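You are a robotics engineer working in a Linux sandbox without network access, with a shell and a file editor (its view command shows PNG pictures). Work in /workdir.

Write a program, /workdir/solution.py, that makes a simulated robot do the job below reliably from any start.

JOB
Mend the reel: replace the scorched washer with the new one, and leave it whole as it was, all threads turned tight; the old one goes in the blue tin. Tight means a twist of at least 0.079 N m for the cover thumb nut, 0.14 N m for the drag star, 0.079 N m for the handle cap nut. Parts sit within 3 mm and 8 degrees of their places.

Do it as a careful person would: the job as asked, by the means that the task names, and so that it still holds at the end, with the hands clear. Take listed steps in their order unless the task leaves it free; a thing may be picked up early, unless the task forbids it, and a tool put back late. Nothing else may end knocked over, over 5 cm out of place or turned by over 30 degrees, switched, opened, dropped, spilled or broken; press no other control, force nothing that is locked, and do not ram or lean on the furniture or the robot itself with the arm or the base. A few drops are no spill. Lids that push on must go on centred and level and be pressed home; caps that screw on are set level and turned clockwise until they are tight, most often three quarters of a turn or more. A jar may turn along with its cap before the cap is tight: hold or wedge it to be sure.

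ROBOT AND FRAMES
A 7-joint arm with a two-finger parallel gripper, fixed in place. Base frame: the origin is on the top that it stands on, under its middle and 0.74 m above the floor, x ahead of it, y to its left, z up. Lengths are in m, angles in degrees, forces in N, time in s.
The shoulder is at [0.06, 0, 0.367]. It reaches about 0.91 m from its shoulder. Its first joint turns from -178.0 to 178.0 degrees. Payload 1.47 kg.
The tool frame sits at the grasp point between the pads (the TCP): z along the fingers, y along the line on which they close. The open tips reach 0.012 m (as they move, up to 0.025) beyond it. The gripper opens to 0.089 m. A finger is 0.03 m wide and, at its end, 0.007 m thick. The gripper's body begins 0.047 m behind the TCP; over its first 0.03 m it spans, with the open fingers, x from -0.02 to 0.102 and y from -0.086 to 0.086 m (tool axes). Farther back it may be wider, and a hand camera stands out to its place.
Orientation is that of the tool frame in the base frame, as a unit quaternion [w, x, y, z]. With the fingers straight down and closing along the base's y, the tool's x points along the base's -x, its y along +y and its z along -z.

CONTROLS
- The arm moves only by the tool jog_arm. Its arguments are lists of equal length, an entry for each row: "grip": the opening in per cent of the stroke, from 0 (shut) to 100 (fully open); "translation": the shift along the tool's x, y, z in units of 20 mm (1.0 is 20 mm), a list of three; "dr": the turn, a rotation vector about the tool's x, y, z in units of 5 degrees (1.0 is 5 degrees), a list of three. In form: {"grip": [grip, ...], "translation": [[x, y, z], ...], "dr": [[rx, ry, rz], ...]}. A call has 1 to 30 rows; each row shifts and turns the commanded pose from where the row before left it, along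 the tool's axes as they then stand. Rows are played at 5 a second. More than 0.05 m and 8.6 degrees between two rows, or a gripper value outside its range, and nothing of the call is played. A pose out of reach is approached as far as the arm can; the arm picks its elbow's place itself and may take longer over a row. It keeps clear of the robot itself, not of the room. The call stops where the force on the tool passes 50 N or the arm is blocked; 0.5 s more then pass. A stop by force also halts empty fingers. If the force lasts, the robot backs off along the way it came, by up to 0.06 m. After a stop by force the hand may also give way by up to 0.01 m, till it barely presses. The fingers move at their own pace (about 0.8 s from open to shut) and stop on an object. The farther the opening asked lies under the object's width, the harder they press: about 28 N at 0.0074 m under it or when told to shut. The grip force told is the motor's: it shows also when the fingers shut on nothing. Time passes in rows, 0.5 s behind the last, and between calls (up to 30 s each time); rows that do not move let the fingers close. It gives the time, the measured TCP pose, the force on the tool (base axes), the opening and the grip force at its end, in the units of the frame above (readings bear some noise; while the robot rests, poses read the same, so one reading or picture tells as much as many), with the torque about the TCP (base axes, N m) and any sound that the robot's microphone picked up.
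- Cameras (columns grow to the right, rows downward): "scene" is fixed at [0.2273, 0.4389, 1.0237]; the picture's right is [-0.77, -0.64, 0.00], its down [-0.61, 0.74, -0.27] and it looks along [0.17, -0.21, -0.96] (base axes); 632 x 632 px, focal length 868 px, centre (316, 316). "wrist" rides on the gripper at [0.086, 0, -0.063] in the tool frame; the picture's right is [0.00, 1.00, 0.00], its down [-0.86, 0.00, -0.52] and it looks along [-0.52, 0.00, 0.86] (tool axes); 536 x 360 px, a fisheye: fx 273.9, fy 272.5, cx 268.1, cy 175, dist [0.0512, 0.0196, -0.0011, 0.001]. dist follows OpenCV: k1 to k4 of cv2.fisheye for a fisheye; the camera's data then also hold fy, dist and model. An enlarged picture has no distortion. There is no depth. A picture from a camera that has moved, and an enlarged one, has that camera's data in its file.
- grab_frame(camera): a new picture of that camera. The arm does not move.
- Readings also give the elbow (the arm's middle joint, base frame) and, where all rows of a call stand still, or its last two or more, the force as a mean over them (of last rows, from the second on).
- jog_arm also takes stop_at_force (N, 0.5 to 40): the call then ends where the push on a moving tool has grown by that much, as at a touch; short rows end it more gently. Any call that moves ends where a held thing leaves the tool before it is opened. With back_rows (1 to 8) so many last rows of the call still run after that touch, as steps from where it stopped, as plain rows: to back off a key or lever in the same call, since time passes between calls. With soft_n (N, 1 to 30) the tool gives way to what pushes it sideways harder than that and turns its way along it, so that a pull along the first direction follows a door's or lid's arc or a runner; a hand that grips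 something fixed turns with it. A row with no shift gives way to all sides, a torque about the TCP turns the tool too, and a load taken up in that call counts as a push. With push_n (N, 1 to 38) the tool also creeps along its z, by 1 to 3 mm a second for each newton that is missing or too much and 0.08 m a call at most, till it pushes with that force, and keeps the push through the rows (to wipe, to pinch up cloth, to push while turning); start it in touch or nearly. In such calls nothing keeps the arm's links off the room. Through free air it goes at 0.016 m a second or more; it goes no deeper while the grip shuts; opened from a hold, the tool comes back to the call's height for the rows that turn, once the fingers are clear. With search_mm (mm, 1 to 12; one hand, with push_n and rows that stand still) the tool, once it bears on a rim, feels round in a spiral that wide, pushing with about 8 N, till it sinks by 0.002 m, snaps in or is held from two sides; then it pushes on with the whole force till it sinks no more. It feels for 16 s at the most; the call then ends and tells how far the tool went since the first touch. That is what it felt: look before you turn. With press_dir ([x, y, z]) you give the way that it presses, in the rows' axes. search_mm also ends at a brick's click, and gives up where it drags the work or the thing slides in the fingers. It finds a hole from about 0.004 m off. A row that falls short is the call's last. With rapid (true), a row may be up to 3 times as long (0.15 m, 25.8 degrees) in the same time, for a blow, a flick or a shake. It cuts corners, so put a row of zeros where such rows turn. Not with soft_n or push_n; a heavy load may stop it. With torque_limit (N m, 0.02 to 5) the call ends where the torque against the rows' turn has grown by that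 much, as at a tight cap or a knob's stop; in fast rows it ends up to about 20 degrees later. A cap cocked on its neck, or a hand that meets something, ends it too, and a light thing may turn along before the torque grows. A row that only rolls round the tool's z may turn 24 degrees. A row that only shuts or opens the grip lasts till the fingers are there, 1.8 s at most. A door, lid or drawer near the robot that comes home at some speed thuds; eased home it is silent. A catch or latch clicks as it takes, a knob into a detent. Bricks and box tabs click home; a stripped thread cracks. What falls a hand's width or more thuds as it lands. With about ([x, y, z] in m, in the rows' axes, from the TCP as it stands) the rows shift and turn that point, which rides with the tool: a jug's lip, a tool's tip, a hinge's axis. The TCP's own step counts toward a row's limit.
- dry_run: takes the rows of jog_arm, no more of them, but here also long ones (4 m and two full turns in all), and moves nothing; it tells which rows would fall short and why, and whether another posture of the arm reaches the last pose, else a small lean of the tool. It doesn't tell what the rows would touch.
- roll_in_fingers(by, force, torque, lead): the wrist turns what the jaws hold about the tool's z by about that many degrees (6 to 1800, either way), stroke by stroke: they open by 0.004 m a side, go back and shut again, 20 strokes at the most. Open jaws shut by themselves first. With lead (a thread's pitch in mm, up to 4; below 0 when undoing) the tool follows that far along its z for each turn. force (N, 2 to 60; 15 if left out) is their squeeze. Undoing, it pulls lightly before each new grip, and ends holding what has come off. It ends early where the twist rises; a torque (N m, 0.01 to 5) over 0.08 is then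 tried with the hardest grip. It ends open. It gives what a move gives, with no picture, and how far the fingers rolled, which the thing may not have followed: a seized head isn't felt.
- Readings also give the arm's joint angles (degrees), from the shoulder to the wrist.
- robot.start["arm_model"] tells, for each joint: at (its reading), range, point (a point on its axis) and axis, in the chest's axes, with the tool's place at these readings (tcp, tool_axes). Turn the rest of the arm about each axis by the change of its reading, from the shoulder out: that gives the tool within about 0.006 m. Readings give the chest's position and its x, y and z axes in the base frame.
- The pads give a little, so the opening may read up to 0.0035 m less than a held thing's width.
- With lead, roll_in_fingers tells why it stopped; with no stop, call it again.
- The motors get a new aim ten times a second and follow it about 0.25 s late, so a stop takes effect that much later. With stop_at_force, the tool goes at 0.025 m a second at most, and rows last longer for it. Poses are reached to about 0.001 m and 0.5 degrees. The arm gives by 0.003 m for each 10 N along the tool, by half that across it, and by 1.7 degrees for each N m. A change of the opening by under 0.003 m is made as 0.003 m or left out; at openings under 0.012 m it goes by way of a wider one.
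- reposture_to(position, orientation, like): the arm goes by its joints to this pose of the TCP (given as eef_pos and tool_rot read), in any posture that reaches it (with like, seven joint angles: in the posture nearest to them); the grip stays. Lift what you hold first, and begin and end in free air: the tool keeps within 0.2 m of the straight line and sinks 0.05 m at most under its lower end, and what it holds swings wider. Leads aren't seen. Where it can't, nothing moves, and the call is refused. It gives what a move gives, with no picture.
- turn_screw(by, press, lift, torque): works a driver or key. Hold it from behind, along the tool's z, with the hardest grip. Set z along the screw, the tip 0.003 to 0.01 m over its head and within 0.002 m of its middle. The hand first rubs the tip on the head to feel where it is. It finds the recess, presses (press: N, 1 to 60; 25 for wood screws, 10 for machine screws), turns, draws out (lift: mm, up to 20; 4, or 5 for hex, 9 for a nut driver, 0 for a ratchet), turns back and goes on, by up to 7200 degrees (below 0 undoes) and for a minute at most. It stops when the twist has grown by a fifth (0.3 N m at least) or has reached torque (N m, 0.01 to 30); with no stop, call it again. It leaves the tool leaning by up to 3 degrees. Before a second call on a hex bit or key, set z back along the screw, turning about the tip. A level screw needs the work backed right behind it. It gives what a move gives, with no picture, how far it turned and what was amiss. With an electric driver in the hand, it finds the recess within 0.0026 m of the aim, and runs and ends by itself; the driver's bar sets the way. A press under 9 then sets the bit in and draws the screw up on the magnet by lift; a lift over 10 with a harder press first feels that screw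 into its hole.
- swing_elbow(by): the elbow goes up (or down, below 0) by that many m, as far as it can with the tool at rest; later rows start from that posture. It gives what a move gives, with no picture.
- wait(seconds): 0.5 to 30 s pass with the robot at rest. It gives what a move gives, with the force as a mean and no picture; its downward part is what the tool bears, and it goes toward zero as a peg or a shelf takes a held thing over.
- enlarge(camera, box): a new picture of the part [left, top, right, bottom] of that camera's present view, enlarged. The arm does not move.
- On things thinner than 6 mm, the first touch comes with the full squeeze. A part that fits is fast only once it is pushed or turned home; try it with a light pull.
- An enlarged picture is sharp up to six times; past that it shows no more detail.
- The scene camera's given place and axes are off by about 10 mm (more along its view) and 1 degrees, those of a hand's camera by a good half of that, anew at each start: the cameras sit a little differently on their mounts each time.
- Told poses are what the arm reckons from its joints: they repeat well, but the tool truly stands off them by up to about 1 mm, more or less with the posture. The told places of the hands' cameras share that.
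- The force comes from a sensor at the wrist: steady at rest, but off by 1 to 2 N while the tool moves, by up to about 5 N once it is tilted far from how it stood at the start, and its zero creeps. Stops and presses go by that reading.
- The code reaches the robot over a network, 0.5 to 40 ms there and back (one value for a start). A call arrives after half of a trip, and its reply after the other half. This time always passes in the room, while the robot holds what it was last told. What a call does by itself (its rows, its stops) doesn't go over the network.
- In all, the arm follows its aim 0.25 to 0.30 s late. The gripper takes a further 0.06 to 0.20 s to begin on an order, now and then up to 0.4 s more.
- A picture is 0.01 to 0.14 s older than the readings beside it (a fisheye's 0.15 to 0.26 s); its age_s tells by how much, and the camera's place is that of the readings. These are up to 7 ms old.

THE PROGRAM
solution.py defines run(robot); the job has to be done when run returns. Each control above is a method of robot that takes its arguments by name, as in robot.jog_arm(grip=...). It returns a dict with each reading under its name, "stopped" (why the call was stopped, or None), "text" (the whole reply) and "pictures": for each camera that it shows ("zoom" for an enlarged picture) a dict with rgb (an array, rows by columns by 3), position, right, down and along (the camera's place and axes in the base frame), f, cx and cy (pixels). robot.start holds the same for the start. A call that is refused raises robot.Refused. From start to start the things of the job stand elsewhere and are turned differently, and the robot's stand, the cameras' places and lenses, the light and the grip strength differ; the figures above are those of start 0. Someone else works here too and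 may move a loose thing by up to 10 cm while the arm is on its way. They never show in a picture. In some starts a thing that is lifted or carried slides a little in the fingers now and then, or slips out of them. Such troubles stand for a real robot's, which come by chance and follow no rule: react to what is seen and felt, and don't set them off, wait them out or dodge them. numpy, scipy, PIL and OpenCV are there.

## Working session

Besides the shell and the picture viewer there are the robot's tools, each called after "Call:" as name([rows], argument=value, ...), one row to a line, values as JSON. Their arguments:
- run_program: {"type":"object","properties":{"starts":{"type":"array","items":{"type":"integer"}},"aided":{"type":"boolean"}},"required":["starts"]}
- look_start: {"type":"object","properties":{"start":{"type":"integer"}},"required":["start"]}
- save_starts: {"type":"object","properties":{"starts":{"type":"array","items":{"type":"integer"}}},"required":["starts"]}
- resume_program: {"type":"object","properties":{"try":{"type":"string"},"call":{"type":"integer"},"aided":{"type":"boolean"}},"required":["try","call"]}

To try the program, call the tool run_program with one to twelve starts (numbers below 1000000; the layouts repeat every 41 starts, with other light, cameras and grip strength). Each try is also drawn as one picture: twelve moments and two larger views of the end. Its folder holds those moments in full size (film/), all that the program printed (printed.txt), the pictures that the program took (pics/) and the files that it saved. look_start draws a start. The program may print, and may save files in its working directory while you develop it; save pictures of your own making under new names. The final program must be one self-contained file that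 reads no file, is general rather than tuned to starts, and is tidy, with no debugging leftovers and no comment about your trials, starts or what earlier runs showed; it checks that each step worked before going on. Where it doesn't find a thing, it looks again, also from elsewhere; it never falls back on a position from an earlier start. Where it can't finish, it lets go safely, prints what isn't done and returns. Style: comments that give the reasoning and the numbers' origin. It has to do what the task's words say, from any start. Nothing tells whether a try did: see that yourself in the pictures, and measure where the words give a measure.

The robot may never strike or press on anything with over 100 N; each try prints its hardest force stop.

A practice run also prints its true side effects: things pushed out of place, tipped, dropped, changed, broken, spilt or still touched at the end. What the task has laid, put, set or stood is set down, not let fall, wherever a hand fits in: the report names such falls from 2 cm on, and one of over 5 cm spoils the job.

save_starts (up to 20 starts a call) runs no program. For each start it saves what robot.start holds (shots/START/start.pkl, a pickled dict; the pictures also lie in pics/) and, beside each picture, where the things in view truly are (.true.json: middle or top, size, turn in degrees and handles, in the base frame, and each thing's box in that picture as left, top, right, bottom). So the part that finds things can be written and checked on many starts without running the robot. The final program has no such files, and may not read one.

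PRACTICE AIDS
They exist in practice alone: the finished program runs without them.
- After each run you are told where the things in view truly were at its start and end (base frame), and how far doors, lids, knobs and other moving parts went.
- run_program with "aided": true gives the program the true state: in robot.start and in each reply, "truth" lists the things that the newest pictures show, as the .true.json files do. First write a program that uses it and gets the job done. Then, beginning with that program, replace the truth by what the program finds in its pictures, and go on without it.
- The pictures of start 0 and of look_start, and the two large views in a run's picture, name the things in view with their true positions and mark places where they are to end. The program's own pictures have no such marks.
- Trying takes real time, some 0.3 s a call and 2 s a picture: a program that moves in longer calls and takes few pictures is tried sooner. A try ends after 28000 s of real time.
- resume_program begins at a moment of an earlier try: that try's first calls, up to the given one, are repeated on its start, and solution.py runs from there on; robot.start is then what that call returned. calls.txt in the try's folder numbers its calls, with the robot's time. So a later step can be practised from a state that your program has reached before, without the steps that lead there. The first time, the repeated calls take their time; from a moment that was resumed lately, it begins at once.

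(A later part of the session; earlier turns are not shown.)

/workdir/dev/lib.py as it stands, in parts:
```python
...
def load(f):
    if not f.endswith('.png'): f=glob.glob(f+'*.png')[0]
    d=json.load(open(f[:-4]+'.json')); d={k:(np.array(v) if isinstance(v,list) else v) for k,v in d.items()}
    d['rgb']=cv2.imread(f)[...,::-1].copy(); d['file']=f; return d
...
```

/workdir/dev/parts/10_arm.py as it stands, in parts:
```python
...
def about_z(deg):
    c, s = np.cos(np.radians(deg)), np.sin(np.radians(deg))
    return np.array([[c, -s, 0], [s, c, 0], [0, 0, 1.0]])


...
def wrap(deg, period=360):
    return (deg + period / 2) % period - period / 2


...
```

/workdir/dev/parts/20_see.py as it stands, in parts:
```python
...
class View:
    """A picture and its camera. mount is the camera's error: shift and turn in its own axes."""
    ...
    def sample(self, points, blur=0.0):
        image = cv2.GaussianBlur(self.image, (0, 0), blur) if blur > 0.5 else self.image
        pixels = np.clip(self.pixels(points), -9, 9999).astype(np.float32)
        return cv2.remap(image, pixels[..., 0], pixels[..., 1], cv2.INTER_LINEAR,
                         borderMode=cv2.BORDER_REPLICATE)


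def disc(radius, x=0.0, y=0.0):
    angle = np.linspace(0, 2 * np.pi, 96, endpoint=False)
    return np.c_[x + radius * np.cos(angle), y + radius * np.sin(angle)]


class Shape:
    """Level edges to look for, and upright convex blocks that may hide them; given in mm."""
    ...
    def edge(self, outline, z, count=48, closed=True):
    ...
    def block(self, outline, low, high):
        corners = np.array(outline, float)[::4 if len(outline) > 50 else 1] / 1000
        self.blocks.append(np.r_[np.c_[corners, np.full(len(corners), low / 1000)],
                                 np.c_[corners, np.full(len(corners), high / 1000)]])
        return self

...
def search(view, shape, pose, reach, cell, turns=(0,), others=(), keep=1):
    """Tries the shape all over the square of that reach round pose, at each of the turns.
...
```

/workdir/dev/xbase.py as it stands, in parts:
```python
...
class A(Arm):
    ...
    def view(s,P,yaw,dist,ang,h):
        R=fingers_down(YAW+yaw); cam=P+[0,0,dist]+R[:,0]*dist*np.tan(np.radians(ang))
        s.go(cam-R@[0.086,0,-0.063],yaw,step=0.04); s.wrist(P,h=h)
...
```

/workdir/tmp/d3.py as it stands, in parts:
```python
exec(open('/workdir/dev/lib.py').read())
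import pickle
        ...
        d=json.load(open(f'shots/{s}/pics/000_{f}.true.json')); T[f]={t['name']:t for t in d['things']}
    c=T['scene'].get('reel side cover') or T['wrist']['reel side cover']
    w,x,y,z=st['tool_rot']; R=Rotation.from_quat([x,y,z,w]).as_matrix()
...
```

View /workdir/tmp/a.png

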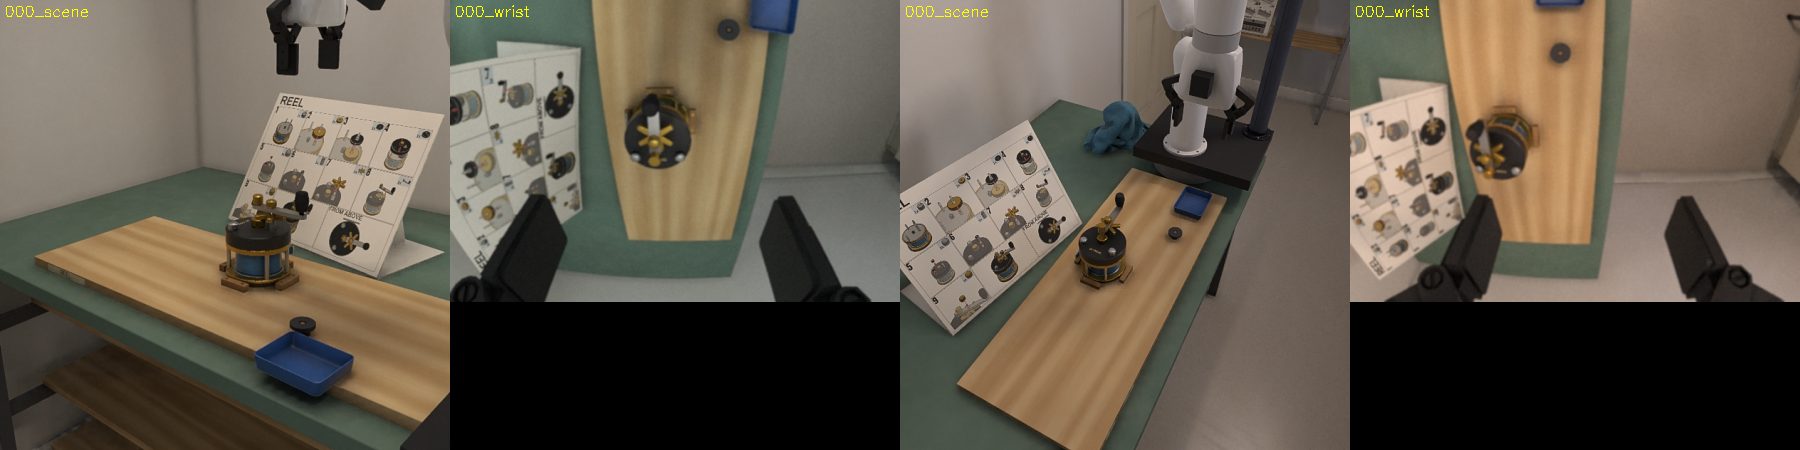

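```bash
cd /workdir; cat > dev/parts/30_shapes.py <<'E'
# ----------------------------------------------------------------------------------------------
# The things, in mm, each from the middle of its foot
# ----------------------------------------------------------------------------------------------

def box(x0, x1, half):
    return [(x0, -half), (x1, -half), (x1, half), (x0, half)]


def nut_shape():
    """Thumb nuts and cap nut alike: a knurled drum under a flat, smooth top."""
    return (Shape().edge(disc(6.05), 12.8).edge(disc(8.35), 10.5, 24)
            .block(disc(8.2), 1, 10.5).block(disc(6.05), 10.5, 12.8))


def star_shape():
    arm = np.array([(9.5, -4.7), (25.8, -3.3), (27.3, -2.3), (27.9, 0), (27.3, 2.3), (25.8, 3.3), (9.5, 4.7)])
    star = Shape().edge(disc(4.9), 10, 24)
    for turn in range(0, 360, 60):
        outline = arm @ about_z(turn)[:2, :2].T
        star.edge(outline, 9.3, 24, closed=False).block(outline, 2, 9.3)
    return star


def handle_shape():
    """From its square hole: the counterweight lies at x = -27, the knob at x = 58."""
    handle = Shape().edge(disc(7, -27), 22.1, 32).edge(disc(8.5, -27), 20.3, 32).edge(box(-3.05, 3.05, 3.05), 6, 16)
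    for side in (-1, 1):
        handle.edge([(-18, 8 * side), (44, 7.4 * side)], 6, 40, closed=False)
    return handle.block(disc(8.5, -27), 6, 21).block(disc(11.5, 58), 10, 42).block(box(-30, 62, 7.4), 0, 6)


def cover_shape():
    cover = Shape().edge(disc(53.85), 20, 144).edge(disc(10.1), 37.1, 24).edge(disc(11.4), 35.3, 24)
    return cover.block(disc(53.85), 0, 20).block(disc(11.3), 22, 36)


def cover_holes():
    return Shape().edge(disc(8, 27), 22, 32).edge(disc(3.45, -22, -36), 22, 20).edge(disc(3.45, -22, 36), 22, 20)


def tin_shape():
    corner = disc(8)[:25] + [42, 32]
    rim = np.concatenate([corner, (corner * [-1, 1])[::-1], -corner, (corner * [1, -1])[::-1]])
    return Shape().edge(rim, 22, 120)


NUT, STAR, HANDLE, COVER, TIN = nut_shape(), star_shape(), handle_shape(), cover_shape(), tin_shape()
SLEEVE = Shape().edge(disc(5.08), 24, 32).edge(disc(6.16), 24, 32).edge(disc(7.05), 23.1, 32).block(disc(7), 0, 23)
WASHER = Shape().edge(disc(17.95), 5.6, 72).block(disc(17.95), 0, 5.6)
TIP = Shape().edge(disc(1.52), 0, 24).edge(disc(2.5), -1.4, 16)     # of the shaft or a stud, from its top
E
cat > tmp/d4.py <<'E'
exec(open('/workdir/dev/lib.py').read())
P=lambda x,y,z,t=0:np.array([x/1e3,y/1e3,z/1e3,t])
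REEL=COVER.at(P(0,0,84))+NUT.at(P(-22,36,106))+NUT.at(P(-22,-36,106))+HANDLE.at(P(27,0,138))+NUT.at(P(27,0,144))
def guesses(view):
    mid=np.array([0.06,0,0.104,0]); cell=0.003
    rim=Shape().edge(disc(53.85),0,96)
    out=[]
    for sc,p in search(view,rim,mid,0.7,cell,keep=12):
        ring=lambda r:np.exp(view.sample((np.c_[disc(r)/1000,np.zeros(96)]+p[:3])[None])[0]).mean(1)-25
        inner=np.percentile(np.r_[ring(35),ring(45)],50); outer=np.percentile(ring(70),70)
        out.append((sc,inner/outer,p))
    return out
for s in range(43):
  for cam in ('wrist','scene'):
    v=View(load(f'shots/{s}/pics/000_{cam}.png'))
    c=[t for t in json.load(open(f'shots/{s}/pics/000_{cam}.true.json'))['things'] if t['name']=='reel side cover'][0]
    t=time.time(); g=guesses(v); e=[np.linalg.norm(p[:2]-c['centre'][:2]) for _,_,p in g]; k=int(np.argmin(e))
    sc=[a*(1-min(b,1)) for a,b,_ in g]; o=np.argsort(sc)[::-1]
    print(f"{s}{cam[0]} rank {k}/{list(o).index(k)} e{e[k]*1e3:.0f} s{g[k][0]:.2f} d{g[k][1]:.2f} other{max(x for i,x in enumerate(sc) if i!=k):.2f}",end=' | ' if cam=='wrist' else '\n')
print(time.time()-t)
E
python3 tmp/d4.py
```

```text
0w rank 6/3 e14 s0.36 d0.40 other0.49 | 0s rank 0/0 e5 s0.76 d0.45 other0.27
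1w rank 0/0 e11 s0.71 d0.51 other0.21 | 1s rank 0/0 e3 s0.77 d0.47 other0.31
2w rank 0/0 e2 s0.71 d0.54 other0.12 | 2s rank 0/0 e59 s0.77 d0.29 other0.35
3w rank 0/0 e16 s0.76 d0.31 other0.25 | 3s rank 1/1 e21 s0.47 d0.51 other0.40
4w rank 0/0 e1 s0.66 d0.34 other0.32 | 4s rank 5/2 e19 s0.46 d0.41 other0.36
5w rank 0/0 e7 s0.70 d0.35 other0.16 | 5s rank 5/3 e21 s0.39 d0.40 other0.49
6w rank 0/0 e2 s0.72 d0.39 other0.26 | 6s rank 2/1 e5 s0.49 d0.31 other0.47
7w rank 0/0 e5 s0.66 d0.31 other0.25 | 7s rank 0/0 e11 s0.76 d0.44 other0.31
8w rank 0/0 e2 s0.57 d0.33 other0.35 | 8s rank 0/0 e7 s0.74 d0.31 other0.37
9w rank 1/0 e16 s0.60 d0.33 other0.37 | 9s rank 0/0 e7 s0.74 d0.48 other0.20
10w rank 0/0 e2 s0.78 d0.41 other0.21 | 10s rank 3/2 e23 s0.44 d0.29 other0.54
11w rank 0/0 e1 s0.79 d0.37 other0.25 | 11s rank 0/0 e14 s0.79 d0.36 other0.32
12w rank 0/0 e5 s0.66 d0.32 other0.36 | 12s rank 0/0 e11 s0.59 d0.28 other0.33
13w rank 0/0 e19 s0.81 d0.37 other0.22 | 13s rank 4/5 e17 s0.36 d0.56 other0.39
14w rank 1/0 e17 s0.39 d0.43 other0.19 | 14s rank 0/0 e22 s0.61 d0.33 other0.34
15w rank 0/0 e5 s0.75 d0.34 other0.28 | 15s rank 0/0 e5 s0.72 d0.33 other0.36
16w rank 0/0 e6 s0.63 d0.36 other0.31 | 16s rank 0/0 e11 s0.57 d0.23 other0.32
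17w rank 0/0 e5 s0.72 d0.34 other0.33 | 17s rank 0/1 e16 s0.74 d0.51 other0.36
18w rank 7/1 e19 s0.37 d0.29 other0.39 | 18s rank 0/0 e7 s0.70 d0.29 other0.36
19w rank 1/0 e13 s0.59 d0.32 other0.31 | 19s rank 0/0 e32 s0.72 d0.31 other0.37
20w rank 1/0 e19 s0.34 d0.47 other0.16 | 20s rank 0/0 e21 s0.75 d0.38 other0.28
21w rank 0/0 e29 s0.64 d0.31 other0.28 | 21s rank 0/0 e33 s0.75 d0.42 other0.27
22w rank 0/0 e2 s0.66 d0.40 other0.25 | 22s rank 0/0 e14 s0.74 d0.42 other0.29
23w rank 0/0 e13 s0.73 d0.39 other0.26 | 23s rank 0/0 e10 s0.79 d0.42 other0.29
24w rank 0/0 e17 s0.65 d0.32 other0.29 | 24s rank 0/0 e14 s0.74 d0.57 other0.26
25w rank 0/0 e25 s0.66 d0.34 other0.25 | 25s rank 0/0 e14 s0.76 d0.46 other0.26
26w rank 0/0 e10 s0.53 d0.26 other0.31 | 26s rank 0/0 e25 s0.77 d0.36 other0.31
27w rank 0/0 e3 s0.73 d0.34 other0.36 | 27s rank 11/4 e43 s0.31 d0.27 other0.42
28w rank 4/2 e12 s0.42 d0.39 other0.48 | 28s rank 0/0 e18 s0.74 d0.49 other0.24
29w rank 0/0 e5 s0.64 d0.34 other0.30 | 29s rank 0/0 e17 s0.61 d0.40 other0.34
30w rank 0/0 e6 s0.62 d0.34 other0.27 | 30s rank 0/0 e20 s0.69 d0.45 other0.26
31w rank 0/0 e5 s0.60 d0.30 other0.31 | 31s rank 0/0 e10 s0.68 d0.33 other0.33
32w rank 0/0 e4 s0.71 d0.42 other0.23 | 32s rank 0/0 e31 s0.71 d0.44 other0.33
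33w rank 0/0 e10 s0.71 d0.36 other0.20 | 33s rank 0/0 e12 s0.65 d0.35 other0.34
34w rank 0/0 e18 s0.60 d0.35 other0.33 | 34s rank 0/0 e11 s0.76 d0.42 other0.18
35w rank 0/0 e9 s0.69 d0.33 other0.27 | 35s rank 1/0 e17 s0.57 d0.32 other0.38
36w rank 0/0 e6 s0.68 d0.34 other0.29 | 36s rank 1/0 e13 s0.65 d0.34 other0.33
37w rank 0/0 e10 s0.66 d0.36 other0.29 | 37s rank 0/0 e30 s0.69 d0.30 other0.34
38w rank 0/0 e2 s0.71 d0.41 other0.26 | 38s rank 0/0 e5 s0.76 d0.34 other0.44
39w rank 5/0 e89 s0.29 d0.42 other0.11 | 39s rank 0/0 e13 s0.75 d0.39 other0.28
40w rank 0/0 e7 s0.59 d0.32 other0.30 | 40s rank 1/0 e25 s0.59 d0.34 other0.33
41w rank 0/0 e2 s0.65 d0.35 other0.32 | 41s rank 3/0 e44 s0.53 d0.31 other0.36
42w rank 0/0 e5 s0.58 d0.55 other0.19 | 42s rank 0/0 e13 s0.76 d0.39 other0.25
0.1087944507598877
```

```bash
cd /workdir; cat > tmp/d5.py <<'E'
exec(open('/workdir/dev/lib.py').read())
P=lambda x,y,z,t=0:np.array([x/1e3,y/1e3,z/1e3,t])
REEL=COVER.at(P(0,0,84))+NUT.at(P(-22,36,106))+NUT.at(P(-22,-36,106))+HANDLE.at(P(27,0,138))+NUT.at(P(27,0,144))+STAR.at(P(27,0,124))
def rough():
    s=Shape().edge(disc(53.85),104,64).edge(disc(7,-22,36),118,12).edge(disc(7,-22,-36),118,12).edge(disc(8,0,0),158,12).edge(disc(8,27,0),158,12).edge(disc(11,85,0),178,16)
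    for side in(-1,1): s.edge([(36,7.8*side),(72,7.4*side)],144,14,closed=False)
    return s
R0=rough()
def guesses(view):
    out=[]
    for z in (-0.012,0,0.012):
        out+=search(view,Shape().edge(disc(53.85),104,96),np.array([0.06,0,z,0]),0.7,0.003,keep=6)
    res=[]
    for sc,p in out:
        ring=lambda r:np.exp(view.sample((np.c_[disc(r)/1000,np.full(96,.104)]+p[:3])[None])[0]).mean(1)-25
        dark=np.median(np.r_[ring(35),ring(45)])/np.percentile(ring(70),70)
        if dark<0.75:
            a,q=search(view,R0,p,0.006,0.002,range(0,360,8))[0]; res.append((a,q))
    return res
import sys
for s in range(43):
  for cam in ('wrist','scene'):
    v=View(load(f'shots/{s}/pics/000_{cam}.png'))
    c=[t for t in json.load(open(f'shots/{s}/pics/000_{cam}.true.json'))['things'] if t['name']=='reel side cover'][0]
    t=time.time(); g=guesses(v); e=[np.linalg.norm(p[:2]-c['centre'][:2]) for _,p in g]
    good=[(a,p,x) for (a,p),x in zip(g,e) if x<0.06]; bad=[a for (a,p),x in zip(g,e) if x>=0.06]
    a,p,x=max(good,key=lambda t:t[0]) if good else (0,np.zeros(4),1)
    print(f"{s}{cam[0]} {a:.2f}/{max(bad+[0]):.2f} e{x*1e3:.0f} y{wrap(p[3]-c['yaw']):.0f}",end=' ' if cam=='wrist' else ' | ' if s%2==0 else '\n')
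print(time.time()-t)
E
python3 tmp/d5.py
```

```text
0w 0.46/0.28 e5 y127 0s 0.78/0.26 e8 y-1 | 1w 0.74/0.32 e9 y1 1s 0.68/0.27 e4 y1
2w 0.72/0.18 e3 y1 2s 0.46/0.46 e59 y-7 | 3w 0.49/0.24 e14 y-4 3s 0.71/0.22 e26 y-4
4w 0.52/0.31 e10 y4 4s 0.59/0.31 e25 y-4 | 5w 0.68/0.28 e11 y-1 5s 0.64/0.30 e15 y-1
6w 0.63/0.33 e8 y-1 6s 0.50/0.35 e3 y-1 | 7w 0.56/0.29 e9 y1 7s 0.71/0.29 e13 y1
8w 0.57/0.28 e2 y-1 8s 0.68/0.34 e8 y-1 | 9w 0.55/0.39 e3 y1 9s 0.76/0.25 e9 y1
10w 0.68/0.29 e2 y1 10s 0.46/0.33 e26 y129 | 11w 0.69/0.00 e3 y1 11s 0.61/0.32 e13 y1
12w 0.60/0.30 e14 y-1 12s 0.44/0.32 e11 y159 | 13w 0.66/0.25 e13 y1 13s 0.40/0.40 e22 y121
14w 0.25/0.22 e5 y-79 14s 0.62/0.31 e9 y1 | 15w 0.61/0.33 e4 y2 15s 0.69/0.30 e8 y2
16w 0.54/0.30 e13 y4 16s 0.38/0.40 e13 y-44 | 17w 0.55/0.38 e12 y2 17s 0.75/0.28 e16 y2
18w 0.41/0.36 e31 y1 18s 0.63/0.31 e10 y1 | 19w 0.46/0.33 e11 y1 19s 0.63/0.34 e31 y1
20w 0.21/0.16 e18 y105 20s 0.73/0.27 e19 y1 | 21w 0.46/0.32 e24 y1 21s 0.72/0.28 e33 y1
22w 0.67/0.37 e2 y1 22s 0.74/0.28 e13 y1 | 23w 0.62/0.34 e9 y1 23s 0.72/0.28 e8 y1
24w 0.51/0.30 e16 y-1 24s 0.74/0.27 e14 y-1 | 25w 0.49/0.26 e29 y-1 25s 0.74/0.27 e13 y-1
26w 0.29/0.30 e25 y39 26s 0.68/0.27 e27 y-1 | 27w 0.62/0.36 e4 y1 27s 0.50/0.49 e38 y1
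28w 0.44/0.27 e20 y-1 28s 0.69/0.25 e15 y-1 | 29w 0.59/0.22 e6 y1 29s 0.58/0.35 e1 y1
30w 0.51/0.39 e4 y1 30s 0.73/0.27 e16 y1 | 31w 0.50/0.37 e21 y1 31s 0.62/0.28 e4 y1
32w 0.69/0.21 e4 y1 32s 0.48/0.28 e30 y1 | 33w 0.73/0.27 e8 y-1 33s 0.63/0.34 e18 y-1
34w 0.47/0.35 e18 y4 34s 0.64/0.23 e11 y-4 | 35w 0.41/0.18 e9 y1 35s 0.59/0.34 e14 y1
36w 0.50/0.34 e4 y-4 36s 0.54/0.30 e9 y-4 | 37w 0.59/0.29 e9 y-4 37s 0.52/0.32 e17 y-4
38w 0.67/0.30 e8 y1 38s 0.62/0.36 e8 y1 | 39w 0.00/0.21 e1000 y-135 39s 0.73/0.27 e10 y1
40w 0.42/0.20 e11 y1 40s 0.56/0.33 e22 y1 | 41w 0.65/0.27 e1 y-1 41s 0.56/0.36 e16 y-1
42w 0.66/0.23 e5 y1 42s 0.69/0.31 e16 y1 | 0.720618486404419
```

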